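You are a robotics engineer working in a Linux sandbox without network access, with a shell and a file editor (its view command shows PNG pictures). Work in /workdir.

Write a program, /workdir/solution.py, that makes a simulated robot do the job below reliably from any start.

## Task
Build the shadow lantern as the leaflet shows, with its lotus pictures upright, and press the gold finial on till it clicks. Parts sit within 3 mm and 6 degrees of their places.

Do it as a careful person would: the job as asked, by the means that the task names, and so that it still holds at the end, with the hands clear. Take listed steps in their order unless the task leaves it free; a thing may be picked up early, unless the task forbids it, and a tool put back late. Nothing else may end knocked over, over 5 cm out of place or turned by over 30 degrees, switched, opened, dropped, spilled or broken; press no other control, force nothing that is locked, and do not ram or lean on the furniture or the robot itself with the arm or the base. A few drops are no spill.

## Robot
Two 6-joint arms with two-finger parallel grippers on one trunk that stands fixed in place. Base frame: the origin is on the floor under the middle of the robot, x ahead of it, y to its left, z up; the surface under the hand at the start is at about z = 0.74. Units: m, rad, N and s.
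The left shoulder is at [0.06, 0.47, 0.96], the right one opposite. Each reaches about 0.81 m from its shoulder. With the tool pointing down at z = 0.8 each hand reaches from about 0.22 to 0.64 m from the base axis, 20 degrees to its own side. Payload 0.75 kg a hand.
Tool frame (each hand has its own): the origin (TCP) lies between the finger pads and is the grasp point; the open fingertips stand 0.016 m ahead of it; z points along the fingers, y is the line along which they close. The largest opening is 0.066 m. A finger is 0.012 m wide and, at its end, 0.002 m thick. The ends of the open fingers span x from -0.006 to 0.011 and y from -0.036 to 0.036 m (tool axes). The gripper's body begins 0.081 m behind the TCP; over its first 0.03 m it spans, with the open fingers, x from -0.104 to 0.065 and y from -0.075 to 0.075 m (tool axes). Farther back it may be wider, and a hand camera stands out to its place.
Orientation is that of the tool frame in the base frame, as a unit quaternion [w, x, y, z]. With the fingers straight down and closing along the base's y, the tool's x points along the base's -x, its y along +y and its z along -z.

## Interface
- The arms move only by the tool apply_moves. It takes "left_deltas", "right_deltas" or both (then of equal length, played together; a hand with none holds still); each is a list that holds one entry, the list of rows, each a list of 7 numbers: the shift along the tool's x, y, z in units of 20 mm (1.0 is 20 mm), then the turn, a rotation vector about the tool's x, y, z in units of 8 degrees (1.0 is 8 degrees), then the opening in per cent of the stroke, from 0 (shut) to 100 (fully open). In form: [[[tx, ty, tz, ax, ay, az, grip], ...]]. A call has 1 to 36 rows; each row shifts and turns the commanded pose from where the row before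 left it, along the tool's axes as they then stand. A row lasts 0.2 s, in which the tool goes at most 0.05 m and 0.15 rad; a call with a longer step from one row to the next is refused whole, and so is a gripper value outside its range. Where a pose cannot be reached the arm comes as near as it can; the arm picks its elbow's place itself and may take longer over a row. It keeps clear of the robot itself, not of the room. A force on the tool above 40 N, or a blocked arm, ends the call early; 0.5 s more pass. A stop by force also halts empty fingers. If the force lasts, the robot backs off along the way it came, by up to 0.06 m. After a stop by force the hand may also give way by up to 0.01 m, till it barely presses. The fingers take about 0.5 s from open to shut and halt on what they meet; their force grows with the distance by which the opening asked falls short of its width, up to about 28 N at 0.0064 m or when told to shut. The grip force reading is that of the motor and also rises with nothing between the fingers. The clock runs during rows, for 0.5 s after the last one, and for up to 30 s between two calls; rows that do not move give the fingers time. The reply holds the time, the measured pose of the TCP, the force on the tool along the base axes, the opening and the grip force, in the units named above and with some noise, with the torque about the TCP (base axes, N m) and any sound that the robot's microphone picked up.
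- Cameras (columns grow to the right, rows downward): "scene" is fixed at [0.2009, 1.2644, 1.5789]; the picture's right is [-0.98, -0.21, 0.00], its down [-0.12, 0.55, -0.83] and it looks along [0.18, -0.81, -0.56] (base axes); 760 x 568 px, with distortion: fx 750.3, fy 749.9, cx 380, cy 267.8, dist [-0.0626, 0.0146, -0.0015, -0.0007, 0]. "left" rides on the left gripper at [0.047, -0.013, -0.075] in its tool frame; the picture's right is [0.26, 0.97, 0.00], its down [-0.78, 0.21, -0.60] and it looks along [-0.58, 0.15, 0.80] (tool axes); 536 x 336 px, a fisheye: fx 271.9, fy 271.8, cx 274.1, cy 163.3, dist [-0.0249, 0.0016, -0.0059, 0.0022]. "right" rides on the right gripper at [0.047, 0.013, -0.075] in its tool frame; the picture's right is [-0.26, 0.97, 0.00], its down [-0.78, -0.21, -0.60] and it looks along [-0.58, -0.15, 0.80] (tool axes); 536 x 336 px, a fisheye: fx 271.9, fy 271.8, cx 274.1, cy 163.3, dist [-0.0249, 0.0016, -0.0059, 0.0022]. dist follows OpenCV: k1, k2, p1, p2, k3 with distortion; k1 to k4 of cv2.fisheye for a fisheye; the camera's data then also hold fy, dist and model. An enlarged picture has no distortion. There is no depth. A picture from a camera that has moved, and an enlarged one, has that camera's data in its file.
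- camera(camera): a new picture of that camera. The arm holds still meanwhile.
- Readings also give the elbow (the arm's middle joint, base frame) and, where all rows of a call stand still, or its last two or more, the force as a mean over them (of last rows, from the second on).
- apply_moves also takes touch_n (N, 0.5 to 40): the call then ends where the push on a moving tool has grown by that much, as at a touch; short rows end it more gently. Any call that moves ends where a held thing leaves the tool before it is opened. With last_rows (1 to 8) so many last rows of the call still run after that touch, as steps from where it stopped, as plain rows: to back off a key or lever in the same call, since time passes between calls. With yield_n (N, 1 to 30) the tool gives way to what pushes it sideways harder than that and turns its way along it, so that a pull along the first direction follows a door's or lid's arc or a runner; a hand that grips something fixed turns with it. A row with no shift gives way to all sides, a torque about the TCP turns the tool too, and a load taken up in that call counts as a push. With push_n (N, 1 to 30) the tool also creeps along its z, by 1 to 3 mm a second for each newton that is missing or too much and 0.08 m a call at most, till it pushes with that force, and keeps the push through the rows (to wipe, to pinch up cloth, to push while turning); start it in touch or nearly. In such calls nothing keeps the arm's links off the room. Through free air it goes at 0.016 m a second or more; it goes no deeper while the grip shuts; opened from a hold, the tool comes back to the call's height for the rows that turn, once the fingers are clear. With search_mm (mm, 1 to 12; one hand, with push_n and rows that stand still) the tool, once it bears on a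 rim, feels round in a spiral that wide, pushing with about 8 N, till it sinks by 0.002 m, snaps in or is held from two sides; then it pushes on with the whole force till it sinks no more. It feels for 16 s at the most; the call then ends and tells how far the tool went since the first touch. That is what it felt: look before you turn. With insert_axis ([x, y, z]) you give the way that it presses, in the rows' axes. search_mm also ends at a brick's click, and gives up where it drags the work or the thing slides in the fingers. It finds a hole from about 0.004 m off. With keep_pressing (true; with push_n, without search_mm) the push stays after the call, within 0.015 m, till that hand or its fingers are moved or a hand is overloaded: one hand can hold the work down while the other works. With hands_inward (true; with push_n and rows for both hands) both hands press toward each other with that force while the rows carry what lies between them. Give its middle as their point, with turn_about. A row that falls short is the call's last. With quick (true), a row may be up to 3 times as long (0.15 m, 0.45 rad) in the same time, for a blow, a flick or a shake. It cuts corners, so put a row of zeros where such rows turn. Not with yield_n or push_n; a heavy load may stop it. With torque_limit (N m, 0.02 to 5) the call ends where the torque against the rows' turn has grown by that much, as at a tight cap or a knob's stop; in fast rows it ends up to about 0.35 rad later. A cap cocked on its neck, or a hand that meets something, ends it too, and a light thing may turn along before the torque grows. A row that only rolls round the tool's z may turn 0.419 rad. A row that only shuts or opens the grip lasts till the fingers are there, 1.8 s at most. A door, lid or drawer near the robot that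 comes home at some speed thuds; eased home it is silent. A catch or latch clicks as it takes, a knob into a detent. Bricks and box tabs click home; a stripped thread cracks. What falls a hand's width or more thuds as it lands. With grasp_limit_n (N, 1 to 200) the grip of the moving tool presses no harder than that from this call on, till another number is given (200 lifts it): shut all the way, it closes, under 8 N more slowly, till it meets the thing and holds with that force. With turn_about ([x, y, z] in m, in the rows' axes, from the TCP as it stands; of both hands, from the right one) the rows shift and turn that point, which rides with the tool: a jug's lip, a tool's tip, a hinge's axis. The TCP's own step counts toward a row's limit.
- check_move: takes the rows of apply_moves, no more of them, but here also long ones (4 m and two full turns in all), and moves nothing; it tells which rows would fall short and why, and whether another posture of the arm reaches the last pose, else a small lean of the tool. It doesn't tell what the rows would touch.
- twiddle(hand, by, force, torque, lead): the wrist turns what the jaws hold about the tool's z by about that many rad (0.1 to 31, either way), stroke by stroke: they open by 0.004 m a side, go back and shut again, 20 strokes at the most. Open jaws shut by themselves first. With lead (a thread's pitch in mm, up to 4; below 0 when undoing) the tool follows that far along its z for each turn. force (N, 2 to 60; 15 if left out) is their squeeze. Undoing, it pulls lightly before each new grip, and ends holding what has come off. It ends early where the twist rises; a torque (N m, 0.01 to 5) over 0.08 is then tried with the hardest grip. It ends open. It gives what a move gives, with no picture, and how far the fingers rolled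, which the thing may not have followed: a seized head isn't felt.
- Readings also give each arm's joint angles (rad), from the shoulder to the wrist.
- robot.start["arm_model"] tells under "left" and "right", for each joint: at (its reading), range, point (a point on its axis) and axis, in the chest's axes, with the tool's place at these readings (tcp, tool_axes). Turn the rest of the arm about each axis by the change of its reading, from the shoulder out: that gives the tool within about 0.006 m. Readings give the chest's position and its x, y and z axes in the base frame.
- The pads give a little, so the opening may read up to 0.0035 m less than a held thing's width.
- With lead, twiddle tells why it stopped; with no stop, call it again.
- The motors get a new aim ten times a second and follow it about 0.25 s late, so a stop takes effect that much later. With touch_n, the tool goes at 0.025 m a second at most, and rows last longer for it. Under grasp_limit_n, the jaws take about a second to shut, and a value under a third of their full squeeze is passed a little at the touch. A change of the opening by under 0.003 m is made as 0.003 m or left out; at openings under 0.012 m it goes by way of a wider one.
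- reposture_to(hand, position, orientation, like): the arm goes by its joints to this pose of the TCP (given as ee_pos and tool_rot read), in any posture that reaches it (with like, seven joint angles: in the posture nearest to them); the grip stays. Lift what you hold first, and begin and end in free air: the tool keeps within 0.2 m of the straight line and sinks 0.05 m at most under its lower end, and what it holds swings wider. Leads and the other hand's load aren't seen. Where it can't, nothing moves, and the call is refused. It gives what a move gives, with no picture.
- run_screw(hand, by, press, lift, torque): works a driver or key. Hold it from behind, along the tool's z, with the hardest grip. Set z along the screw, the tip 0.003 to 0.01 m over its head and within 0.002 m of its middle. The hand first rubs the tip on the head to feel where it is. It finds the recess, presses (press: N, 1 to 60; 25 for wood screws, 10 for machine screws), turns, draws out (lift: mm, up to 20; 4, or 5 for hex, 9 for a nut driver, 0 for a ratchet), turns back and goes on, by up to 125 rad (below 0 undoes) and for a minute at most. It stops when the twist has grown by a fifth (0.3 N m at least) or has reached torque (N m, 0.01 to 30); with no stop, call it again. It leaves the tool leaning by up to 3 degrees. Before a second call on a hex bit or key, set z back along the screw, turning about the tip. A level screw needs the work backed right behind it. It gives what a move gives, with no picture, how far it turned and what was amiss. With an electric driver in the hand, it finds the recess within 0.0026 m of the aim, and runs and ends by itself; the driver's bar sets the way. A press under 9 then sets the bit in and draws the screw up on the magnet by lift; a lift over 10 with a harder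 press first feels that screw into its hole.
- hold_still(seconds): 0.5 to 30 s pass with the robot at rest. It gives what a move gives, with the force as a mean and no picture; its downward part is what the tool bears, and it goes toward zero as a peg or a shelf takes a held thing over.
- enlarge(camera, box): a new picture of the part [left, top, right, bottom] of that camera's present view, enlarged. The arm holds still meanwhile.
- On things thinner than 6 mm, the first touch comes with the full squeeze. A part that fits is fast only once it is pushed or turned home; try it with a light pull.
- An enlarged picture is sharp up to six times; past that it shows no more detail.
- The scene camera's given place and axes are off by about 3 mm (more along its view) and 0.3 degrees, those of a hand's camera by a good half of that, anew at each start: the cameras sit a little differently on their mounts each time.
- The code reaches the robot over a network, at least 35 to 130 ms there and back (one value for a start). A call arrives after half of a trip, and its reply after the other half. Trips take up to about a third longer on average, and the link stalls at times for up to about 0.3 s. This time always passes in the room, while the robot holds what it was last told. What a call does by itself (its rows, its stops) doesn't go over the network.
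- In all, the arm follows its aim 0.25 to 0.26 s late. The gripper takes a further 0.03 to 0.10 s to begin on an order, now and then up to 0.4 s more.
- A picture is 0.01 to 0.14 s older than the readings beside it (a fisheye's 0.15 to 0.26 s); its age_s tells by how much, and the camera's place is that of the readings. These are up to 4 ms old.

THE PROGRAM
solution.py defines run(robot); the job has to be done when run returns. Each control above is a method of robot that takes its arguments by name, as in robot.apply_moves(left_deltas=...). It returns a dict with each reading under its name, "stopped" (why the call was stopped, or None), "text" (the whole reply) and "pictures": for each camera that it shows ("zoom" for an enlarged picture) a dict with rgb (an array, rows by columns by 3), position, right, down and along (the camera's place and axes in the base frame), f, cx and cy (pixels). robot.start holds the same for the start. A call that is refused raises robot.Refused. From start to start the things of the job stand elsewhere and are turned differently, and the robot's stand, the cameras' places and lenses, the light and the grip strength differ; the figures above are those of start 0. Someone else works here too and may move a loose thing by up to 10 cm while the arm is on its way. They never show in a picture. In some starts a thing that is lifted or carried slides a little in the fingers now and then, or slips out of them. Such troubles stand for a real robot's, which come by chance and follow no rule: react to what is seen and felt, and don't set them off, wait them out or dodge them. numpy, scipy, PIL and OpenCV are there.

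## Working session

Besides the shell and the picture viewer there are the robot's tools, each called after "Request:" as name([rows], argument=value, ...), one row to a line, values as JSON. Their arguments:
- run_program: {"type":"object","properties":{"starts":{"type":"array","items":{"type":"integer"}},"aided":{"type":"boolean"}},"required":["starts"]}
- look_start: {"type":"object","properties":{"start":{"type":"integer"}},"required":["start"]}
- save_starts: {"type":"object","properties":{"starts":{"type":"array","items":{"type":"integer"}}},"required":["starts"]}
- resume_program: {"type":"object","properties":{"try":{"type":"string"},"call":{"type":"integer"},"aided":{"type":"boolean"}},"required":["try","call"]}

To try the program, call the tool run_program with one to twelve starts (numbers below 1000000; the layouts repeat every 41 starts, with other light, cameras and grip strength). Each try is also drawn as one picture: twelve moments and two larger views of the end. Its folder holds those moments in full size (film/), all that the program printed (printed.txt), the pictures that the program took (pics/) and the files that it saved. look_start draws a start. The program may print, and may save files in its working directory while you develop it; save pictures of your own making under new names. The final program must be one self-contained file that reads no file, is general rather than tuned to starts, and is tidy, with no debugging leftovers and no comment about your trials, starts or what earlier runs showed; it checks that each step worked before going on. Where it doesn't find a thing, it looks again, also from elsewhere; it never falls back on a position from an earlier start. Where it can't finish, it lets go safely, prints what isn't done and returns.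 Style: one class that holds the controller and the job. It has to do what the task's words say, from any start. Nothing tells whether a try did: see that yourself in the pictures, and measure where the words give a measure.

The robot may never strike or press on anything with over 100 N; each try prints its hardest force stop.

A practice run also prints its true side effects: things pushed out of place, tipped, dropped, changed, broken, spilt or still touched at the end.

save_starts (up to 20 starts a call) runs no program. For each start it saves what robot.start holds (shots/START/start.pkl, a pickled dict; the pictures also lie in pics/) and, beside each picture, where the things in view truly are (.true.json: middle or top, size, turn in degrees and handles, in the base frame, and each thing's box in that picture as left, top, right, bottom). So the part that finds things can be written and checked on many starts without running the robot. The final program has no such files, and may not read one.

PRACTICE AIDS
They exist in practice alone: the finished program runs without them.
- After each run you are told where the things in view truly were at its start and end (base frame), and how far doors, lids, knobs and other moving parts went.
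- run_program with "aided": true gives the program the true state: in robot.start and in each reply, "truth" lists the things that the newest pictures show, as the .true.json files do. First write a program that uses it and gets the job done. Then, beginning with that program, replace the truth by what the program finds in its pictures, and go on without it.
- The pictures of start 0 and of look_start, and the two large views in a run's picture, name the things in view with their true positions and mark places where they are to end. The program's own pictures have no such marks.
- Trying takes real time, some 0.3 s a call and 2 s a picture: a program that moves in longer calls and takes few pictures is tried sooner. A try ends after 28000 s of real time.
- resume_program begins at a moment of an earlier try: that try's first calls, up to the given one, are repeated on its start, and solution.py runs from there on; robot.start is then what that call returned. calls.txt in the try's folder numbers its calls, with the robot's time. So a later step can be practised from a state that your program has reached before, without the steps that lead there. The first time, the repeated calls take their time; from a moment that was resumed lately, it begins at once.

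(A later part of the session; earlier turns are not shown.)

```bash
cd /workdir && cat src/a_geometry.py | sed -n 1,272p
```

```text
"""Builds the shadow lantern with two arms, guided by the two hand cameras.

The arms are first calibrated on pictures of the lantern base and the table is surveyed. Each part is then
found by fitting a model to its edges, picked up, passed on where one grasp cannot do both ends of the trip,
lined up over its seat while the other hand watches, lowered, and checked.
"""
import re
from functools import lru_cache, partial
from itertools import product
from types import SimpleNamespace as Record

import cv2
import numpy as np
from scipy.optimize import least_squares
from scipy.sparse.csgraph import dijkstra
from scipy.spatial import ConvexHull
from scipy.spatial.transform import Rotation

MM = 0.001
DEGREE = np.pi / 180
X, Y, Z = range(3)
RED, WOOD, WHITE, GOLD, DARK = range(5)
TABLE = 0.74
LAYER = TABLE + 0.065
OPEN = 66


# Poses: 4 x 4 matrices, singly or in batches.

def shift(x=0.0, y=0.0, z=0.0):
    x, y, z = np.broadcast_arrays(x, y, z)
    pose = np.tile(np.eye(4), x.shape + (1, 1))
    pose[..., X, 3], pose[..., Y, 3], pose[..., Z, 3] = x, y, z
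    return pose


def turn(axis, angle):
    i, j = (axis + 1) % 3, (axis + 2) % 3
    pose = np.tile(np.eye(4), np.shape(angle) + (1, 1))
    pose[..., i, i] = pose[..., j, j] = np.cos(angle)
    pose[..., j, i] = np.sin(angle)
    pose[..., i, j] = -np.sin(angle)
    return pose


def inverse(pose):
    result = pose.copy()
    result[..., :3, :3] = np.swapaxes(pose[..., :3, :3], -1, -2)
    result[..., :3, 3:] = -result[..., :3, :3] @ pose[..., :3, 3:]
    return result


def apply(pose, points):
    return np.atleast_2d(points) @ np.swapaxes(pose[..., :3, :3], -1, -2) + pose[..., None, :3, 3]


def nudged(pose, change):
    """The pose shifted by change[:3] and turned about its own origin by the rotation vector change[3:]."""
    result = pose.copy()
    result[:3, :3] = Rotation.from_rotvec(change[3:]).as_matrix() @ pose[:3, :3]
    result[:3, 3] += change[:3]
    return result


def difference(pose, other):
    """The change that nudges other onto pose."""
    rotation = Rotation.from_matrix(pose[..., :3, :3] @ np.swapaxes(other[..., :3, :3], -1, -2))
    return np.concatenate([pose[..., :3, 3] - other[..., :3, 3], rotation.as_rotvec()], axis=-1)


def length(vectors):
    return np.linalg.norm(vectors, axis=-1)


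def ramp(values, zero, one):
    return np.clip((values - zero) / (one - zero), 0, 1)


def disc(radius, step):
    """Level shifts on a grid, within a radius."""
    line = np.arange(-round(radius / step), round(radius / step) + 1) * step
    shifts = np.array(list(product(line, line, [0])))
    return shifts[length(shifts) <= radius + 1e-9]


# Shapes: unions of convex solids, given in millimetres.

def block(width, depth, bottom, top, x=0, y=0):
    return np.array(list(product((x - width / 2, x + width / 2), (y - depth / 2, y + depth / 2), (bottom, top))))


def circle(radius, z, x=0, y=0, sides=24):
    angles = (np.arange(sides) + 0.5) * 2 * np.pi / sides
    return np.column_stack([x + radius * np.cos(angles), y + radius * np.sin(angles), np.full(sides, z)])


def lathe(*profile, sides=24):
    return np.vstack([circle(radius, z, sides=sides) for radius, z in profile])


def square(*profile):
    return np.vstack([block(width, width, z, z)[::2] for width, z in profile])


def solid(corners, colour=None, spacing=6):
    """A convex solid with its faces, its edges (matched in pictures if it has a colour) and points on them."""
    corners = np.asarray(corners, float) * MM
    hull = ConvexHull(corners)
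    normals = hull.equations[:, :3]
    edges = np.array([[corners[face[k - 1]], corners[face[k - 2]], normals[i], normals[j], normals[i] + normals[j]]
                      for i, face in enumerate(hull.simplices) for k, j in enumerate(hull.neighbors[i])
                      if j > i and normals[i] @ normals[j] < 1 - 1e-6])
    points = np.vstack([np.linspace(a, b, int(length(b - a) / (spacing * MM)) + 2) for a, b in edges[:, :2]])
    points = points[np.unique(np.round(points / (2 * MM)), axis=0, return_index=True)[1]]
    return bounded(Record(planes=np.unique(hull.equations.round(6), axis=0), edges=edges, points=points,
                          corners=corners[hull.vertices], colour=colour))


def bounded(item):
    item.low, item.high = item.corners.min(0), item.corners.max(0)
    item.centre = (item.low + item.high) / 2
    item.radius = length(item.corners - item.centre).max()
    return item


def rim(points, sunk):
    """The edges round an opening, whose points run anticlockwise as seen from outside. If it shows a sunken patch,
    that patch's border is only drawn where the opening's wall is out of sight."""
    ends = np.array(points) * MM, np.roll(points, 1, axis=0) * MM
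    sides = (ends[0] - ends[1]) / length(ends[0] - ends[1])[:, None]
    normals = np.cross(np.roll(sides, 1, axis=0), sides)
    normals /= length(normals)[:, None]
    inward = np.cross(normals, sides)
    return np.stack([*ends, normals, *((0.4 * normals - inward, -inward) if sunk else (normals, inward))], axis=1)


def model(*solids, holes=(), marks=()):
    """A shape made of solids; holes are the rims of openings in its red faces, marks those of golden patches."""
    groups = [(item.edges, item.colour, False) for item in solids if item.colour is not None]
    groups += [(rim(points, False), RED, True) for points in holes]
    groups += [(rim(points, True), GOLD, True) for points in marks]
    return bounded(Record(solids=solids, corners=np.vstack([item.corners for item in solids]),
                          edges=np.reshape([edge for edges, _, _ in groups for edge in edges], (-1, 5, 3)),
                          colours=np.array([colour for edges, colour, _ in groups for _ in edges], int),
                          rims=np.array([is_rim for edges, _, is_rim in groups for _ in edges], bool)))


def body(name, shape, pose=np.eye(4), parent=None):
    return Record(name=name, shape=shape, pose=pose, parent=parent)


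def world(node, view=None):
    """The pose of a node in the base frame; with a view, as the hands stood when that was taken."""
    if node.parent is not None:
        return world(node.parent, view) @ node.pose
    return view.hands.get(node.name, node.pose) if view else node.pose


def rides_on(node, carrier):
    return node is carrier or (node.parent is not None and rides_on(node.parent, carrier))


def attach(node, parent):
    node.pose = world(node) if parent is None else inverse(world(parent)) @ world(node)
    node.parent = parent


CORNERS = [(55, 55), (55, -55), (-55, -55), (-55, 55)]
BASE = model(solid(block(155.4, 155.4, 0, 7.5), DARK), solid(block(147.8, 147.8, 7.5, 27.3), RED),
             solid(lathe((2, 27.3), (2, 118), sides=4)),
             holes=[circle(15.8, 27.3, x) for x in (-27, 27)] + [circle(11.9, 27.3, *xy, 4) for xy in CORNERS])
LIGHT = model(solid(lathe((14, 0), (15, 1), (15, 32.5), (14, 33.5)), WHITE),
              solid(lathe((2.6, 33.5), (4.3, 38), (0.8, 47), sides=12), GOLD))
DRUM = model(solid(lathe((29, 0), (29, 56)), WHITE), marks=[circle(28.1, 56)])
POST = model(solid(square((13.3, 0), (16, 1.4), (16, 138.6), (13.3, 140)), RED),
             solid(lathe((3.65, 140), (3.65, 149), (1.2, 155), sides=12), WOOD))
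PANEL = model(solid(block(100.5, 3.6, 0, 118.3), WOOD),
              marks=[[(side * x, side * 1.8, z) for x, z in ((43.2, 7), (-43.2, 7), (-43.2, 111.3), (43.2, 111.3))]
                     for side in (-1, 1)])
ROOF = model(solid(block(148, 148, 0, 6), RED), solid(square((92, 6), (26, 30)), RED),
             solid(lathe((11.5, 30), (11.5, 44)), RED),
             solid(lathe((3.6, 44), (3.6, 52), (2.6, 53), sides=12), WOOD),
             holes=[circle(4.8, z, *xy, 12)[::order] for xy in CORNERS for z, order in ((6, 1), (0, -1))])
FINIAL = model(solid(lathe((9, 0), (9, 10.4), sides=20), GOLD),
               solid(lathe((9, 10.4), (11, 15.8), (11, 24), (5.5, 31.4), (1.6, 34), sides=20), GOLD))
LANTERN = model(solid(block(126, 126, 27, 147.5)), solid(block(148, 148, 147.5, 163)),
                solid(square((92, 153.5), (23, 180), (23, 191))))
BOARD = model(solid(block(260, 300, 0, 10), WOOD))
POST_SLOTS = list(product((-90, -30, 30, 90), [105]))
POST_RACK = model(solid(block(215, 34, 10, 26, 0, 105)))
PANEL_SLOTS = list(product((-66, 66), (41, 111)))
PANEL_RACK = model(*[solid(block(80, 25, 10, 26, *xy)) for xy in PANEL_SLOTS])
LEAFLET = model(solid(np.vstack([block(420, 3, 0, 0, 0, -76), block(420, 3, 265, 265, 0, 76)]), WHITE),
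                solid(np.vstack([block(400, 180, 0, 0, 0, 25), block(400, 1, 240, 240, 0, 70)])))
PLATFORM = body("platform", model(solid(block(600, 1250, 600, 835, -130), spacing=3000)))
FURNITURE = [body("table", model(solid(block(2000, 3000, 600, TABLE / MM, 500), spacing=3000))), PLATFORM,
             *[body("shoulder", model(solid(block(300, 180, 835, 1000, 0, y), spacing=30))) for y in (-470, 470)]]
NEXT_WORK_PLACE = model(solid(block(1000, 600, 600, 1020, 600, -1020), spacing=3000))
UPPER_ARM = model(solid(block(130, 100, 0, 340, 25), spacing=25))
FOREARM = model(solid(block(80, 90, -40, 320), spacing=20))
PALM = [solid(block(64, 152, -108, -70, -6), spacing=8), solid(block(56, 60, -200, -108, -8), spacing=12),
        solid(block(75, 42, -136, -90, -75.5), spacing=10), solid(block(39, 50, -92, -78, 45.5), spacing=10)]


@lru_cache(maxsize=None)
def fingers(narrow, wide):
    """The room that the fingers take at all openings from narrow to wide (whole millimetres)."""
    sections = [(16, 0, 11, 0, 2), (0, -9, 15, 0, 10), (-42, -32, 32, 4, 28), (-70, -26, 26, 6, 28)]
    return model(*[solid([(x, side * y, z) for z, back, front, inner, outer in pair for x in (back, front)
                          for y in (narrow / 2 + inner, wide / 2 + outer)], spacing=5)
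                   for side in (-1, 1) for pair in zip(sections, sections[1:])])


@lru_cache(maxsize=None)
def gripper(narrow, wide):
    return model(*fingers(narrow, wide).solids, *PALM)


# Distances and lines of sight.

def outside(item, points):
    return np.maximum(item.low - points, points - item.high).max(-1)


def distance(item, points, reach):
    """For each row of points, how near it comes to a solid (negative inside), counted up to reach."""
    gaps = np.minimum(outside(item, points), reach)
    near = gaps < reach
    gaps[near] = np.maximum(gaps[near], (points[near] @ item.planes[:, :3].T + item.planes[:, 3]).max(1))
    return np.minimum(gaps.min(1), reach)


def clearance(shape, poses, bodies, reach=0.03):
    """For each pose of a shape, its distance from the nearest of the bodies, counted up to reach."""
    gaps = np.full(len(poses), reach)
    for other in bodies:
        local = inverse(world(other)) @ poses
        close = np.flatnonzero(outside(other.shape, apply(local, shape.centre)[:, 0]) < shape.radius + reach)
        for own in shape.solids if len(close) else ():
            corners = apply(local[close], own.corners)
            low, high = corners.min(1), corners.max(1)
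            for item in other.shape.solids:
                near = close[(np.maximum(item.low - high, low - item.high).max(1) < gaps[close]) & (gaps[close] > 0)]
                if len(near):
                    there = distance(item, apply(local[near], own.points), reach)
                    back = distance(own, apply(inverse(local[near]), item.points), reach)
                    gaps[near] = np.minimum(gaps[near], np.minimum(there, back))
    return gaps


def hidden(eye, points, bodies):
    """Which of the points the bodies hide from the eye."""
    covered = np.zeros(len(points), bool)
    for other in bodies:
        local = inverse(world(other))
        start = apply(local, eye)[0]
        rays = apply(local, points) - start
        squares = (rays * rays).sum(1)

        def passing(item):
            along = np.clip(rays @ (item.centre - start) / squares, 0, 1)
            return np.flatnonzero(~covered & (length(start + rays * along[:, None] - item.centre) < item.radius))

        for item in other.shape.solids if len(passing(other.shape)) else ():
            near = passing(item)
            slopes = rays[near] @ item.planes[:, :3].T
            steps = -(item.planes @ np.append(start, 1) + 1e-4) / np.where(np.abs(slopes) < 1e-12, 1e-12, slopes)
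            covered[near] = (np.where(slopes < 0, steps, 0).max(1, initial=0)
                             < np.where(slopes >= 0, steps, 1).min(1, initial=1))
    return covered
```

```bash
cd /workdir && cat src/b_vision.py && sed -n 290,343p src/d_motion.py
```

```text
# Vision: models are sought by their outlines and then fitted to the edges in the pictures.

def colour_maps(image):
    """How much each pixel looks like each of the colours; gold turns greenish where it mirrors something blue."""
    hue, saturation, value = np.moveaxis(cv2.cvtColor(image, cv2.COLOR_RGB2HSV), -1, 0)
    hue = (hue + 90) % 360 - 90
    lit = ramp(value, 0.06, 0.14)
    warm = ramp(hue, 16, 26) * ramp(hue, 80, 65) * lit
    greenish = ramp(hue, 55, 70) * ramp(hue, 170, 150) * ramp(saturation, 0.15, 0.3) * lit
    return [ramp(hue, -45, -30) * ramp(hue, 24, 14) * ramp(saturation, 0.18, 0.3) * lit,
            warm * ramp(saturation, 0.12, 0.22),
            ramp(saturation - 0.08 * warm, 0.28, 0.15) * ramp(value, 0.2, 0.35),
            np.maximum(warm * ramp(saturation, 0.38, 0.58), greenish),
            ramp(value, 0.4, 0.25) * ramp(saturation * value, 0.12, 0.07)]


def white_balance(image):
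    """Gains that take the colour cast out of a hand camera's pictures. It is read from the grey fingers, which fill
    much of the lower half and, being dark, show it more strongly than other things."""
    pixels = image[len(image) // 2:].reshape(-1, 3).astype(float)
    dark = pixels[(pixels.min(1) > 12) & (pixels.max(1) < 110)]
    return np.median(dark / dark.mean(1, keepdims=True), axis=0) ** -0.65


def make_view(name, picture, gains, pose, blockers, hands):
    image = cv2.GaussianBlur(np.minimum(picture["rgb"] * gains + 0.5, 255).astype(np.uint8, "C"), (0, 0), 0.7)
    colours = [np.uint8(255 * shares) for shares in colour_maps(np.float32(image) / 255)]
    return Record(name=name, pose=pose, parent=None, image=image, colours=colours, blockers=blockers, hands=hands,
                  focal=picture["f"], centre=np.array([picture["cx"], picture["cy"]]))


def project(view, points):
    """Pixels and depths of points."""
    local = (points - view.pose[:3, 3]) @ view.pose[:3, :3]
    depth = np.maximum(local[..., 2], MM)
    return view.focal * local[..., :2] / depth[..., None] + view.centre, depth


def in_picture(view, pixels):
    return np.all((pixels > 4) & (pixels < np.array(view.image.shape[1::-1]) - 5), axis=-1)


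def read(image, pixels):
    """The values of an image at some pixels, from 0 to 1."""
    return np.float32(cv2.remap(image, np.float32(pixels), None, cv2.INTER_LINEAR, None, cv2.BORDER_REPLICATE)) / 255


def edge_points(view, thing, scene, count=200):
    """Points on the edges of a thing that the view should show, with their outward normals in the picture."""
    shape, pose = thing.shape, world(thing, view)
    itself, others = body(thing.name, shape, pose), [other for other in scene if other is not thing]
    eye = apply(inverse(pose), view.pose[:3, 3])[0]
    rays = eye - shape.edges[:, 0]
    facing = np.einsum("nkj,nj->nk", shape.edges[:, 2:4], rays / length(rays)[:, None])
    contour = ((facing[:, 0] > 0) != (facing[:, 1] > 0)) & ~shape.rims
    sharp = (shape.edges[:, 2] * shape.edges[:, 3]).sum(1) < 0.6
    drawn = np.flatnonzero(contour | ((facing.min(1) > 0.1) & (sharp | shape.rims)))
    ends = project(view, apply(pose, shape.edges[drawn, :2]))[0]
    spans = np.append(0, np.cumsum(np.minimum(length(ends[:, 0] - ends[:, 1]), 1500)))
    step = np.clip(spans[-1] / count, 2.5, 2000 / count)
    places = np.interp(np.arange(step / 2, spans[-1], step), spans, np.arange(len(spans)))
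    index = drawn[places.astype(int)]
    start, end, _, _, outward = np.moveaxis(shape.edges[index], 1, 0)
    local = start + (end - start) * (places % 1)[:, None]
    across = np.cross(local - eye, end - start)
    across *= (np.where((across * outward).sum(1) < 0, -1, 1) / (length(across) + 1e-12))[:, None]
    points = apply(pose, local)
    pixels, depths = project(view, points)
    normals = (across @ pose[:3, :3].T @ view.pose[:3, :3])[:, :2]
    seen = in_picture(view, pixels) & (depths > 0.02)
    expected = (seen & contour[index]).sum()
    seen[seen] = ~hidden(view.pose[:3, 3], points[seen], [itself, *others, *view.blockers])
    beyond = apply(pose, eye + 2 * (local + across * MM - eye))[seen]
    telling = (contour[index[seen]] & ~hidden(view.pose[:3, 3], beyond, [itself])) | shape.rims[index[seen]]
    return Record(view=view, thing=thing, local=local[seen], points=points[seen], pixels=pixels[seen],
                  scale=view.focal / depths[seen], normals=(normals / (length(normals)[:, None] + 1e-12))[seen],
                  colours=shape.colours[index[seen]], rims=shape.rims[index[seen]], telling=telling,
                  expected=expected)


def match(edges, reach):
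    """Finds for each edge point the best edge in the picture within reach (in metres) along its normal."""
    view, normals = edges.view, edges.normals
    edges.reach = int(np.clip(reach * np.median(edges.scale), 3, 40))
    steps = np.arange(-edges.reach - 3, edges.reach + 4.0)
    lines = edges.pixels[:, None] + normals[:, None] * steps[:, None]
    sideways = normals[:, None, ::-1] * [1.5, -1.5]
    profiles = sum(read(view.image, lines + k * sideways) for k in (-1, 0, 1)) / 3
    contrast = length(profiles[:, 4:-2] - profiles[:, 2:-4])
    inside = read(view.image, lines - normals[:, None] * 1.8 * MM * edges.scale[:, None, None])
    gold = edges.colours == GOLD
    own_colour = np.choose(edges.colours[:, None], colour_maps(profiles))[:, 1:-5]
    own_colour = np.maximum(own_colour, colour_maps(inside)[GOLD][:, 1:-5] * (gold & ~edges.rims)[:, None])
    quality = ramp(contrast / (0.15 + profiles[:, 3:-3].max(2)), 0, 0.15) * (0.1 + 0.9 * own_colour)
    brightness, paleness = profiles.sum(2), profiles.min(2) / (profiles.max(2) + 0.01)
    quality[edges.rims & ~gold] *= (brightness[:, 5:-1] < brightness[:, 1:-5])[edges.rims & ~gold]
    quality[edges.rims & gold] *= ramp(paleness[:, 5:-1] - paleness[:, 1:-5], 0.04, 0.12)[edges.rims & gold]
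    peaks = (contrast[:, 1:-1] >= contrast[:, :-2]) & (contrast[:, 1:-1] > contrast[:, 2:])
    scores = quality[:, 1:-1] * peaks * np.exp(-(steps[4:-4] / edges.reach) ** 2)
    rows, best = np.arange(len(scores)), scores.argmax(1) + 1
    before, peak, after = (contrast[rows, best + k] for k in (-1, 0, 1))
    fine = np.clip(0.5 * (before - after) / np.minimum(before - 2 * peak + after, -1e-6), -0.5, 0.5)
    edges.offsets = steps[best + 3] + fine
    edges.weights = quality[rows, best] * (scores.max(1) > 0) * (quality[rows, best] > 0.2)
    return edges


def matches(views, things, scene, reach):
    found = [edge_points(view, thing, scene) for view in views for thing in things]
    return [match(edges, reach) for edges in found if len(edges.points) > 2]


def fit(views, things, free, scene, reaches=(6 * MM, 3 * MM, 1.5 * MM, 0.8 * MM)):
    """Moves the free nodes, given with the spread of their six coordinates, till the things match the views."""
    nodes = [node for node, _ in free]
    starts = np.array([node.pose for node in nodes])
    prior = np.concatenate([spread for _, spread in free]) ** -2.0
    for reach in reaches:
        found = matches(views, things, scene, reach)
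        for round_ in range(5):
            normal = np.diag(prior)
            pull = prior * difference(starts, np.array([node.pose for node in nodes])).ravel()
            for edges in found:
                view, points = edges.view, apply(world(edges.thing, edges.view), edges.local)
                pixels, depths = project(view, points)
                misses = ((edges.pixels - pixels) * edges.normals).sum(1) + edges.offsets
                outward = (edges.normals * (pixels - view.centre)).sum(1)
                slopes = np.column_stack([view.focal * edges.normals, -outward]) / depths[:, None]
                slopes = slopes @ view.pose[:3, :3].T
                jacobian = np.zeros((len(points), len(prior)))
                for k, node in enumerate(nodes):
                    sign = int(rides_on(edges.thing, node)) - int(view is node)
                    if sign:
                        axes = np.eye(3) if node.parent is None else world(node.parent)[:3, :3]
                        levers = np.cross(points - world(node)[:3, 3], slopes)
                        jacobian[:, 6 * k:6 * k + 6] = sign * np.hstack([slopes @ axes, levers @ axes])
                noise = max(0.6, 0.15 * MM * edges.scale.mean(), edges.reach / 3 * 0.7 ** round_)
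                weights = 0.3 * edges.weights / (noise + misses ** 2 / noise) ** 2
                normal = normal + jacobian.T @ (jacobian * weights[:, None])
                pull = pull + jacobian.T @ (weights * misses)
            for node, change in zip(nodes, np.linalg.solve(normal, pull).reshape(-1, 6)):
                node.pose = nudged(node.pose, change)


def agreement(views, things, scene):
    """The share of the things' outlines and rims that the views bear out; no view outweighs the others."""
    counts = np.zeros((len(views), 3))
    for count, view in zip(counts, views):
        for edges in matches([view], things, scene, MM):
            close = np.abs(edges.offsets) < np.maximum(1, 0.4 * MM * edges.scale)
            count += (ramp(edges.weights, 0.2, 0.5) * close)[edges.telling].sum(), edges.telling.sum(), edges.expected
    hits, total, expected = 60 / np.maximum(counts[:, 1], 60) @ counts
    return hits / max(total, 0.3 * expected, 20)


def seek(views, things, scene, poses, shifts, margin):
    """Tries the first thing at all poses and shifts; returns the poses, each at its best shift, best first."""
    moves = shifts if things[0].parent is None else shifts @ world(things[0].parent)[:3, :3].T
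    results = []
    for pose in poses:
        things[0].pose = pose
        contrast, total = np.zeros(len(shifts)), 10
        for view, thing in product(views, things):
            edges = edge_points(view, thing, scene, 80)
            for colour in set(edges.colours[edges.telling]):
                use = edges.telling & (edges.colours == colour)
                pixels = project(view, edges.points[use, None] + moves)[0]
                step = (edges.normals * np.maximum(margin * edges.scale, 2)[:, None])[use, None]
                change = read(view.colours[colour], pixels - step) - read(view.colours[colour], pixels + step)
                contrast += (change * in_picture(view, pixels)).sum(0)
                total += use.sum()
        results.append((contrast.max() / total, shift(*shifts[contrast.argmax()]) @ pose))
    return [pose for _, pose in sorted(results, key=lambda result: -result[0])]


def patches(views, colour, height, size, scene, count):
    """The places above the table where the views agree on a patch of this colour and size that is not yet known."""
    cell = 0.004
    places = np.stack(np.meshgrid(np.arange(0.17, 0.9, cell), np.arange(-0.58, 0.7, cell), TABLE + height), -1)[:, :, 0]
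    votes, voters = np.zeros((2, *places.shape[:2]), np.float32)
    for view in views:
        unknown = np.full(view.image.shape[:2], 255, np.uint8)
        for thing in [*scene, *view.blockers]:
            for item in thing.shape.solids:
                pixels, depths = project(view, apply(world(thing), item.corners))
                if depths.min() > 0.01:
                    cv2.fillConvexPoly(unknown, cv2.convexHull(pixels.round().astype(np.int32)), 0)
        pixels = project(view, places)[0]
        valid = read(cv2.erode(unknown, np.ones((5, 5))), pixels) * in_picture(view, pixels)
        votes += valid * read(view.colours[colour], pixels)
        voters += valid
    cells = round(size / cell) | 1
    shares = votes / (voters + 0.5)
    scores = cv2.blur(shares, (cells, cells)) - 0.7 * cv2.blur(shares, (3 * cells, 3 * cells))
    found = []
    while len(found) < count and scores.max() > 0.12:
        found.append(places[np.unravel_index(scores.argmax(), scores.shape)])
        scores[length(places - found[-1]) < max(size, 0.03)] = 0
    return found
    def look_round(self, arm, focus, frame, distance, slopes, count, ignored, facing=None):
        """Pictures of the frame points from different sides, taken where the focus points are in plain view and
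        a plane with the normal facing is not seen edge on."""
        views, earlier = [], []

        def merit(cameras, postures):
            slants = 1 if facing is None else np.abs(directions(cameras[:, :3, 3], focus.mean(0))[:, 0] @ facing)
            return novelty(arm, focus.mean(0), earlier, cameras, postures) + 2 * ramp(slants, 0.15, 0.6)

        for _ in range(count):
            if self.vantage(arm, focus, distance, slopes, merit, ignored):
                earlier.append(arm.joints)
                views.append(self.snap(arm, frame))
        return views

    def locate(self, views, things, poses, radius, slack, tries=2):
        """Seeks the first of the things within a radius of some poses and fits it; returns how well the views agree.
        A held thing is sought in the plane of the pads, any other on the level and at the heights of its slack."""
        step = max(radius / 10, 1.5 * MM)
        shifts = disc(radius, step)
        if things[0].parent in self.arms:
            shifts = shifts[:, [X, Z, Y]]
        else:
            levels = int(slack[Z] / (2 * step))
            shifts = np.vstack([shifts + [0, 0, 2 * step * level] for level in range(-levels, levels + 1)])
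        scene = self.things + [thing for thing in things if thing not in self.things]
        found, results = seek(views, things, scene, poses, shifts, max(step, 2.5 * MM)), []
        starts = [(poses[0], 1.5 * MM, 0.1)] + [(pose, 2.5 * step + MM, 0) for pose in found[:tries]]
        for things[0].pose, reach, bonus in starts:
            copies = [Record(**vars(view)) for view in views]
            free = [(things[0], slack)] + [(view, spread(0.7, 0.7, 0.15, 0.15)) for view in copies if len(views) > 1]
            fit(copies, things, free, scene, np.geomspace(reach, 0.8 * MM, 5))
            results.append((agreement(copies, things, scene), bonus, things[0].pose))
        score, _, things[0].pose = max(results, key=lambda result: result[0] + result[1])
        return score

    def examine(self, part, poses, radius):
        """Looks closely at the place where a resting part should be, from more sides if in doubt, and fits it;
        tells whether it is there."""
        part.pose, views = poses[0], []
        arm = self.nearest(middle(part))
        self.park(self.other(arm))
        for enough in 0.65, 0.5:
            focus, frame = (outline(part) + middle(part)) / 2, outline(part, radius + 0.005)
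            views += self.look_round(arm, focus, frame, 0.15 + part.shape.radius, (10, 55), 2, [part])
            score = self.locate(views, [part], poses, radius, spread(8, 10, 10, 10), 8)
            if score > enough:
                if turn_over_if_wrong(views, part, self.things):
                    self.locate(views, [part], [part.pose], 0.003, spread(3, 3, 3, 3))
                return True
            part.pose = poses[0]
            if score < 0.25:
                break
        return False
```

```bash
cd /workdir && cat src/f_plan.py && cat tmp/d8.py tmp/d2.py tmp/d4.py tmp/off.py
```

```text
    # Planning. Costs are infinite where a thing cannot be done.

    def hold_costs(self, arm, part, pose, tools, mouth=0.0, extra=()):
        """The cost of holding a part that is at a pose with the tool at each of some poses, reached from above.
        Poses like those of attempts that have just failed cost more."""
        flat = tools.reshape(-1, 4, 4)
        lifts = np.outer([0, 0.1, 0.4, 1], headroom(flat, part.shape, pose, mouth))
        postures = solve(arm, np.vstack([shift(z=lifts) @ flat, above(flat, 0.85 * lifts[2:])]))
        costs = strain(postures).max(0) + np.ptp(postures[..., 3], axis=0) ** 2 + 0.4 * (1 + flat[:, Z, Z])
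        costs += 5 * np.abs(flat[:, Z, Y])
        costs[(costs > 8) | (np.abs(flat[:, Z, Y]) > 0.92)] = np.inf
        usable = np.isfinite(costs)
        _, fore, tool = links(arm, postures[:, usable].reshape(-1, 6))
        thickness = span(part.kind, inverse(pose) @ flat[0])
        hand, obstacles = gripper(thickness, opening(thickness, 3)), [*self.obstacles(part), *extra]
        gaps = np.minimum(clearance(hand, tool, obstacles, 0.012), clearance(FOREARM, fore, obstacles) - 0.015)
        gaps = np.minimum(gaps.reshape(6, -1).min(0), leeway(arm, hand, postures[0, usable]) + 2 * MM)
        costs[usable] += np.where(gaps > MM, 3 * ramp(gaps, 0.012, 0) ** 3, np.inf)
        for attempt in self.attempts:
            costs += 1.5 * ramp(length(difference(flat, attempt) * [10, 10, 10, 1, 1, 1]), 0.6, 0.2)
        return costs.reshape(tools.shape[:-2])

    def widest(self, arm, part, tool):
        """The opening that leaves the most slack round a part without coming too near to anything else."""
        widths = [opening(span(part.kind, inverse(world(part)) @ tool), slack) for slack in (8, 7, 6, 5, 4, 3)]
        gaps = [min(clearance(fingers(width, width), tool[None], self.obstacles(part), 3 * MM),
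                    leeway(arm, fingers(width, width), solve(arm, tool[None]))) for width in widths]
        return widths[np.argmax(np.round(gaps, 4))]

    def seating(self, arm, part, holds, seat):
        """For each hold, the least cost of putting the part on a seat, and the pose of the tool as it lets go."""
        drops = shift(z=np.array(part.kind.drops) * MM)
        tools = ((drops @ world(seat))[:, None] @ part.kind.turns).reshape(-1, 1, 4, 4) @ holds
        costs = self.hold_costs(arm, part, world(seat), tools, seat.mouth)
        costs += 0.4 * np.arange(len(drops)).repeat(len(part.kind.turns))[:, None]
        return costs.min(0), tools[costs.argmin(0), range(len(holds))]

    def via_hand(self, giver, part, holds, costs, seat):
        """The best way to pass a part to the other hand in the air."""
        taker, kind = self.other(giver), part.kind
        ends = np.tile(self.seating(taker, part, kind.grasps, seat)[0], len(kind.turns))
        ends = ends if kind.slender else np.minimum(ends, 8)
        takes = (kind.turns[:, None] @ kind.grasps).reshape(-1, 4, 4)[np.isfinite(ends)]
        backs = shift(z=np.array([0, -0.025, -0.05]))
        approaches = takes @ backs[:, None]
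        taking = strain(solve(taker, MEETINGS[:, None, None] @ approaches)).max(1) + ends[np.isfinite(ends)]
        obstacles = LOOSE_THINGS + self.obstacles(part)
        taking[clearance(part.shape, MEETINGS, obstacles) < 0.025] = np.inf
        hand, ways = gripper(kind.thickness, opening(kind.thickness, 8)), []
        for k in [k for k in np.argsort(costs)[:25] if np.isfinite(costs[k]) and len(takes)]:
            gaps = clearance(hand, approaches.reshape(-1, 4, 4), [body("giver", hand, holds[k])]).reshape(3, -1).min(0)
            giving = strain(solve(giver, MEETINGS[:, None] @ holds[k] @ backs)).max(1)
            totals = costs[k] + giving[:, None] + taking + np.where(gaps > 0.01, -30 * gaps, np.inf)
            ways += [(totals[m].min(), k, m, totals[m].argmin()) for m in np.argsort(totals.min(1))[:10]]
        for cost, k, m, t in [way for way in sorted(ways)[:60] if np.isfinite(way[0])]:
            _, fore, tool = links(giver, solve(giver, MEETINGS[[m]] @ holds[k]))
            _, other_fore, other_tool = links(taker, solve(taker, MEETINGS[[m]] @ takes[t]))
            gaps = [clearance(hand, tool, obstacles + [body("taker", FOREARM, other_fore[0])]),
                    clearance(hand, other_tool, obstacles + [body("giver", FOREARM, fore[0])]),
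                    clearance(FOREARM, np.vstack([fore, other_fore]), obstacles)]
            if np.hstack(gaps).min() > 0.025:
                return Record(cost=cost + 2, arm=giver, hold=k, seat=None, tool=tool[0], take=takes[t])
        return Record(cost=np.inf)

    def free_spots(self, part, tilts):
        """Poses in which a part can rest at these tilts on a flat, free piece of the table or of a board."""
        poses = np.array([resting(part.shape, rotation, x, y, self.floor)
                          for x, y in product(np.arange(0.26, 0.56, 0.04), np.arange(-0.3, 0.42, 0.04))
                          if np.ptp(self.floor(around([x, y, 0], min(part.shape.radius, 0.05)))) == 0
                          for rotation in stances(tilts)]).reshape(-1, 4, 4)
        others = [thing for thing in self.things if thing is not part and thing.shape is not BOARD]
        gaps = clearance(part.shape, poses, others, 0.04)
        return poses[gaps > (0.035 if (gaps > 0.035).sum() > 5 else 0.015)]

    def via_table(self, giver, part, holds, costs, seat):
        """The best way to put a part down on the table and take it anew. It may be laid on its side if it is small or
        is held from its lower end."""
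        kind, may_lie = part.kind, part.shape.radius < 0.03 or (part.shape is DRUM and holds[:, Z, Z].max() > -0.1)
        spots = self.free_spots(part, (0, 90) if may_lie else [0])
        later = [] if seat.ready else [body("lantern", LANTERN, self.base.pose)]

        def rough(arm, grasps, costs):
            usable = np.isfinite(costs)
            tools = spots[:, None, None] @ (kind.turns[::2, None] @ grasps[usable])
            slopes = 1 + tools[..., Z, Z] + 20 * ramp(tools[..., Z, Z], -0.6, 0)
            return (strain(solve(arm, tools)) + slopes + costs[usable]).min((1, 2), initial=np.inf)

        ends = [(arm, self.seating(arm, part, kind.grasps, seat)[0]) for arm in self.arms]
        guesses = rough(giver, holds, costs) + np.min([rough(arm, kind.grasps, end) for arm, end in ends], axis=0)
        guesses += 3 * ramp(clearance(part.shape, spots, later, 0.12), 0.12, 0.05)
        ways = [Record(cost=np.inf)]
        while len(ways) < (9 if min(way.cost for way in ways) < np.inf else 40) and np.isfinite(guesses).any():
            spot = spots[guesses.argmin()]
            guesses[(length((spots - spot)[:, :3, 3]) < 0.06) & (length((spots - spot)[:, :3, Z]) < 0.7)] = np.inf
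            stand = Record(name="stand", pose=spot, parent=None, mouth=0.0)
            firsts, tools = self.seating(giver, part, holds, stand)
            retakes = spot @ kind.turns[:, None] @ kind.grasps
            second = min((self.hold_costs(arm, part, spot, retakes, 0, later) + end).min() for arm, end in ends)
            k = (costs + firsts).argmin()
            ways.append(Record(cost=costs[k] + firsts[k] + second + 2, arm=giver, hold=k, seat=stand, tool=tools[k]))
        return min(ways, key=lambda way: way.cost)

    def plan(self, part, seat, starts):
        """The best way to a seat from some starts, each an arm with holds on the part and their costs."""
        ways = [Record(cost=np.inf)]
        for arm, holds, costs in starts if seat.ready else ():
            ends, tools = self.seating(arm, part, holds, seat)
            k = (costs + ends).argmin()
            ways.append(Record(cost=costs[k] + ends[k], arm=arm, hold=k, seat=seat, tool=tools[k]))
        starts = [start for start in starts if np.isfinite(start[2]).any()]
        relays = [(self.via_hand, 4.5)] if part.kind.slender else [(self.via_table, 4.5), (self.via_hand, 100)]
        for relay, too_dear in relays[:1 + seat.ready]:
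            if min(way.cost for way in ways) > too_dear:
                ways += [relay(arm, part, holds, costs, seat) for arm, holds, costs in starts]
        best = min(ways, key=lambda way: way.cost)
        if not np.isfinite(best.cost):
            raise RuntimeError(f"there is no way to bring the {part.name} to its place")
        return best

    def way_out(self, part):
        """How far a part has to rise to be clear of all that stands close round it."""
        rises = np.arange(0, 0.15, 0.01)
        gaps = clearance(part.shape, shift(z=rises) @ world(part), self.obstacles(part))
        return rises[gaps < 4 * MM].max(initial=0)

    def pick_options(self, part, extra=()):
        """The holds on a resting part, the poses of the tool for them, and what they cost with each arm."""
        options = []
        for holds in part.kind.grasps, *part.kind.makeshifts:
            tools = (world(part) @ part.kind.turns)[:, None] @ holds
            costs = np.array([self.hold_costs(arm, part, world(part), tools, self.way_out(part), extra)
                              for arm in self.arms])
            options.insert(0, Record(holds=holds, tools=tools, costs=costs))
            if costs.min() < 2.5:
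                break
        return min(options, key=lambda option: option.costs.min())

    def plan_pick(self, part, seat):
        """The arm and the pose of its tool with which to pick up a part."""
        options = self.pick_options(part)
        starts = [(arm, options.holds, costs.min(0)) for arm, costs in zip(self.arms, options.costs)]
        way = self.plan(part, seat, starts)
        return way.arm, options.tools[options.costs[self.arms.index(way.arm), :, way.hold].argmin(), way.hold]

    def will_be_hemmed_in(self, part):
        """Whether the finished lantern would make it much harder to pick up a part."""
        now, later = (self.pick_options(part, extra).costs.min()
                      for extra in ([], [body("lantern", LANTERN, self.base.pose)]))
        return later > max(now + 0.5, 2)

    def is_screened(self, part, board, stretch):
        """Whether a part is hard to get at, but would be easy if a board were nearer by a stretch that is free."""
        now, before = self.pick_options(part).costs.min(), board.pose
        if now < 2.2 or stretch < 0.015:
            return False
        others = [thing for thing in self.things if not rides_on(thing, board)] + [PLATFORM]
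        board.pose = before @ shift(y=-stretch)
        later = self.pick_options(part).costs.min()
        gaps = clearance(BOARD, np.array([before, board.pose]), others, 0.015)
        board.pose = before
        return later < now - 1 and gaps[1] > gaps[0] - 3 * MM
from off import *
import re
def at_call(run,call,name):
    d='/workdir/runs/'+run; b=builder()
    for i in range(len(glob.glob(d+'/v/*.pkl'))):
        if pickle.load(open('%s/v/%03d.pkl'%(d,i),'rb'))['call']>call: break
    v=load(d,i,b); P=scene_of(b,v); b.keep_out=LOOSE_THINGS
    for a in b.arms: a.joints=a.wish=HOME; a.pose=forward(a,HOME)
    return b,P[name]
def diag(b,part,holds):
    tools=((world(part)@part.kind.turns)[:,None]@holds).reshape(-1,4,4); th=span(part.kind,holds[0]); hand=gripper(th,opening(th,3))
    for arm in b.arms:
        q=solve(arm,tools); ok=np.isfinite(strain(q)); g=clearance(hand,tools,b.obstacles(part),.012); f=clearance(FOREARM,links(arm,q)[1],b.obstacles(part))-.015; lw=leeway(arm,hand,q)+2*MM
        c=b.hold_costs(arm,part,world(part),tools,b.way_out(part)); both=ok&(g>MM)&(f>MM)&(lw>MM)
        print('   ',arm.name,len(tools),'reach',ok.sum(),'clear',(g>MM).sum(),'both',(ok&(g>MM)).sum(),'+fore',(ok&(g>MM)&(f>MM)).sum(),'+lee',both.sum(),'strain',np.sort(strain(q)[both])[:3].round(1),'final',np.isfinite(c).sum(),'%.1f'%c.min(),'best gap %.1f'%(g[ok].max(initial=-1)*1e3))
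if __name__=='__main__':
  for run,call in (('053_start292',501),('053_start295',485),('053_start307',346)):
    b,part=at_call(run,call,'roof 1'); print(run,middle(part)*1e3,world(part)[:3,2].round(2).tolist())
    diag(b,part,part.kind.makeshifts[0])
    sq=grasps(3,(62,3,90,90),roll=90)
    H=np.vstack([shift(y=y*MM)@sq@turn(Y,s*DEGREE) for y,s in product((-62,-45,-22,0,22,45,62),range(-90,91,10))]); H=H[clearance(model(*PALM),H,[body('r',ROOF)])>.005]
    diag(b,part,H)
  for run,call in (('053_start305',305),('053_start307',176)):
    b,part=at_call(run,call,'drum 1'); print(run,middle(part)*1e3,world(part)[:3,2].round(2).tolist())
    diag(b,part,part.kind.grasps); diag(b,part,part.kind.makeshifts[0]); diag(b,part,refined(grasps(4,(0,42,0,90),(0,28,45,135),(0,14,90,180))))
from off import *
import re,json
def feats(view,part,scene):
    pose=world(part,view); eye=apply(inverse(pose),view.pose[:3,3])[0]; out=[]
    for top in (1,0):
        z=.056*top; ray=eye-[0,0,z]; c=ray[Z]/length(ray)*(2*top-1)
        if c<.2: continue
        ring=np.vstack([circle(r,56*top,sides=48) for r in (17,20)])*MM; ring=ring[ring[:,:2]@eye[:2]<0]
        pts=apply(pose,ring); px=project(view,pts)[0]; ok=in_picture(view,px)
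        ok[ok]=~hidden(view.pose[:3,3],pts[ok],[x for x in scene if x is not part]+view.blockers)
        if ok.sum()>5: out.append((top,np.degrees(np.arccos(c)),ok.sum(),read(view.colours[GOLD],px[ok][None]).mean(),read(view.colours[WHITE],px[ok][None]).mean(),read(view.colours[WOOD],px[ok][None]).mean()))
    return out
if __name__=='__main__':
  R=[]
  for d in sorted(glob.glob('/workdir/runs/04[013]_*')):
    t=open(d+'/log.txt').read().split('\n'); b=builder(); n=-1; got=[]
    for l in t:
        if re.match(r'\s*\d+ #\d+\s+enlarge',l): n+=1
        if ('examine drum' in l and 'True' in l) or 'inhand' in l and 0: got.append((n,'ex'))
        if ' agree drum' in l: got.append((n,'hand'))
    for n,k in got:
        try: v1=load(d,n+1,b)
        except Exception: continue
        P=scene_of(b,v1); part=P['drum 1']
        if part.pose is None: continue
        T=world(part)
        for i in (n-2,n-1,n) if k=='hand' else (n-1,n):
            v=load(d,i,b); scene_of(b,v)
            if k=='ex': part.pose,part.parent=T,None
            elif part.parent is None: continue
            for f in feats(v,part,b.things): R.append((d[-12:],i,k)+f)
  pickle.dump(R,open('drumf.pkl','wb'))
  for k in('ex','hand'):
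    r=[x for x in R if x[2]==k]; print(k,len(r))
    for lo,hi in((0,15),(15,30),(30,45),(45,60),(60,70),(70,80)):
        q=np.array([x[5:] for x in r if lo<=x[4]<hi and x[3]==1])
        if len(q): print(' ',lo,len(q),'gold',np.percentile(q[:,1],[0,10,50,100]).round(2).tolist(),'white',np.percentile(q[:,2],[0,50,90,100]).round(2).tolist(),'wood',np.percentile(q[:,3],[0,10,50]).round(2).tolist())
    for x in r:
        if x[3]==0 or x[6]<x[7]: print('    ',x[:4],np.round(x[4:],2).tolist())
from off import *
import re
def ev(view,part,scene,ring):
    pose=world(part,view); eye=apply(inverse(pose),view.pose[:3,3])[0]-ring.mean(0); c=eye[Z]/length(eye)
    pts=apply(pose,ring[ring[:,:2]@eye[:2]<0]); px=project(view,pts)[0]
    ok=in_picture(view,px)&~hidden(view.pose[:3,3],pts,[x for x in scene if x is not part]+view.blockers)
    return np.degrees(np.arccos(c)),ok.mean(),(read(view.colours[WOOD],px[None])[0]*ok).sum()/max(ok.sum(),1),px.mean(0)
R=[]; ims=[]
for d in sorted(glob.glob('/workdir/runs/04[013]_*')):
    t=open(d+'/log.txt').read().split('\n'); b=builder(); n=-1; got=[]
    for l in t:
        if re.match(r'\s*\d+ #\d+\s+enlarge',l): n+=1
        if 'examine roof' in l and 'True' in l: got.append((n,'ex'))
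        if ' agree roof' in l: got.append((n,'hand'))
    for n,k in got:
        try: v1=load(d,n+1,b)
        except Exception: continue
        P=scene_of(b,v1); part=P['roof 1']
        if part.pose is None: continue
        T=world(part); held=part.pose if part.parent in b.arms else None
        for i in (n-2,n-1,n) if k=='hand' else (n-1,n):
            v=load(d,i,b); scene_of(b,v)
            if k=='ex': part.pose,part.parent=T,None
            elif part.parent not in b.arms: continue
            elif held is not None: part.pose=held
            f=ev(v,part,b.things,circle(1,51)*MM); R.append((d[-12:],i,k)+f[:3])
            if f[1]>.5 and f[0]<72 and (f[2]<.5 or len(R)%25==0):
                x,y=f[3].astype(int); im=cv2.getRectSubPix(v.image[...,::-1].copy(),(80,80),(float(x),float(y))); im=cv2.resize(im,(160,160)); cv2.circle(im,(80,80),2,(255,0,0),-1); cv2.putText(im,'%s %.2f'%(k,f[2]),(3,14),0,.5,(255,255,255)); ims.append(im)
for k in('ex','hand'):
    r=[x for x in R if x[2]==k and x[4]>.5]; print(k,len(r))
    for lo,hi in((0,15),(15,30),(30,45),(45,60),(60,72),(72,90)):
        q=np.array([x[5] for x in r if lo<=x[3]<hi])
        if len(q): print(' ',lo,len(q),np.percentile(q,[0,10,50,100]).round(2).tolist())
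grid(ims[:40],8)
import sys,glob,pickle,time; sys.path.insert(0,'/workdir/dev')
from lantern import *
import lantern as L
np.set_printoptions(precision=1,suppress=True,linewidth=220)
ST=pickle.load(open('/workdir/shots/0/start.pkl','rb'))
WB=[1]
def load(d,i,b):
    m=pickle.load(open('%s/v/%03d.pkl'%(d,i),'rb')); rgb=cv2.imread('%s/v/%03d.png'%(d,i))[...,::-1]
    for a in b.arms:
        a.__dict__.update(m['arms'][a.name]); a.pose=forward(a,a.joints); a.wish=a.joints
    arm=b.arms[m['arm']=='right']; f='%s/pics/000_%s.png'%(d,arm.name); arm.gains=white_balance(cv2.imread(f)[...,::-1])**WB[0] if glob.glob(f) else 1.0
    b.robot=Record(enlarge=lambda **k:{'pictures':{'zoom':dict(m,rgb=rgb)}})
    v=b.enlarge(arm,0,0,1); v.pose=m['pose']; v.name='v%d'%i; v.meta=m; return v
def builder(): return LanternBuilder(Record(start=ST))
def truth(d):
    t=pickle.load(open(d+'/sight.pkl','rb')); b=[x for x in t[3] if x['name']=='lantern base'][0]
    Bt=shift(*b['centre'][:2],TABLE)@turn(Z,np.radians(b['yaw'])); M=t[2]@inverse(Bt)
    if M[0,0]<0: M=t[2]@turn(Z,np.pi)@inverse(Bt)
    out=[dict(x,at=apply(M,np.array(x['centre']))[0]) for x in t[3]]
    return t[2],out
def overlay(v,things,scene,reach=MM,scale=1):
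    im=cv2.resize(v.image[...,::-1].copy(),None,fx=scale,fy=scale,interpolation=cv2.INTER_CUBIC)
    for e in matches([v],things,scene,reach):
        ok=(e.weights>.3)&(np.abs(e.offsets)<np.maximum(1,.4*MM*e.scale))
        for p,o,t in zip(e.pixels,ok,e.telling): cv2.circle(im,tuple(np.round(((p+.5)*scale-.5)*8).astype(int).tolist()),8,((0,255,0) if o else (255,0,255)) if t else ((255,255,0) if o else (128,0,128)),-1,cv2.LINE_AA,3)
    return im
def grid(ims,cols,out='/workdir/tmp/m.png',size=None):
    if size: ims=[cv2.resize(i,(size,size),interpolation=cv2.INTER_AREA) for i in ims]
    ims=ims+[ims[0]*0]*(-len(ims)%cols); cv2.imwrite(out,np.vstack([np.hstack(ims[i:i+cols]) for i in range(0,len(ims),cols)]))

SHAPES={'base':BASE,'leaflet':LEAFLET,'post board':BOARD,'panel board':BOARD,'post rack':POST_RACK,'panel rack':PANEL_RACK}
def scene_of(b,v):
    """rebuilds b.things as they were at view v"""
    P={p.name:p for p in b.parts}; P['base']=b.base; b.things=[]
    for n,T,par in v.meta['things']:
        t=P.get(n) or body(n,SHAPES[n]); t.pose=T; t.parent=None; b.things.append(t)
    P.update({t.name:t for t in b.things}); P.update({a.name:a for a in b.arms})
    for n,T,par in v.meta['things']:
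        if par: attach(P[n],P[par])
    return P
def true_of(v,part):
    ts=[t for t in v.meta['truth'] or [] if part.name[:-2] in t['name'] and 'board' not in t['name']]
    return min(ts,key=lambda t:length(t['centre']-middle(part))) if ts else None
```

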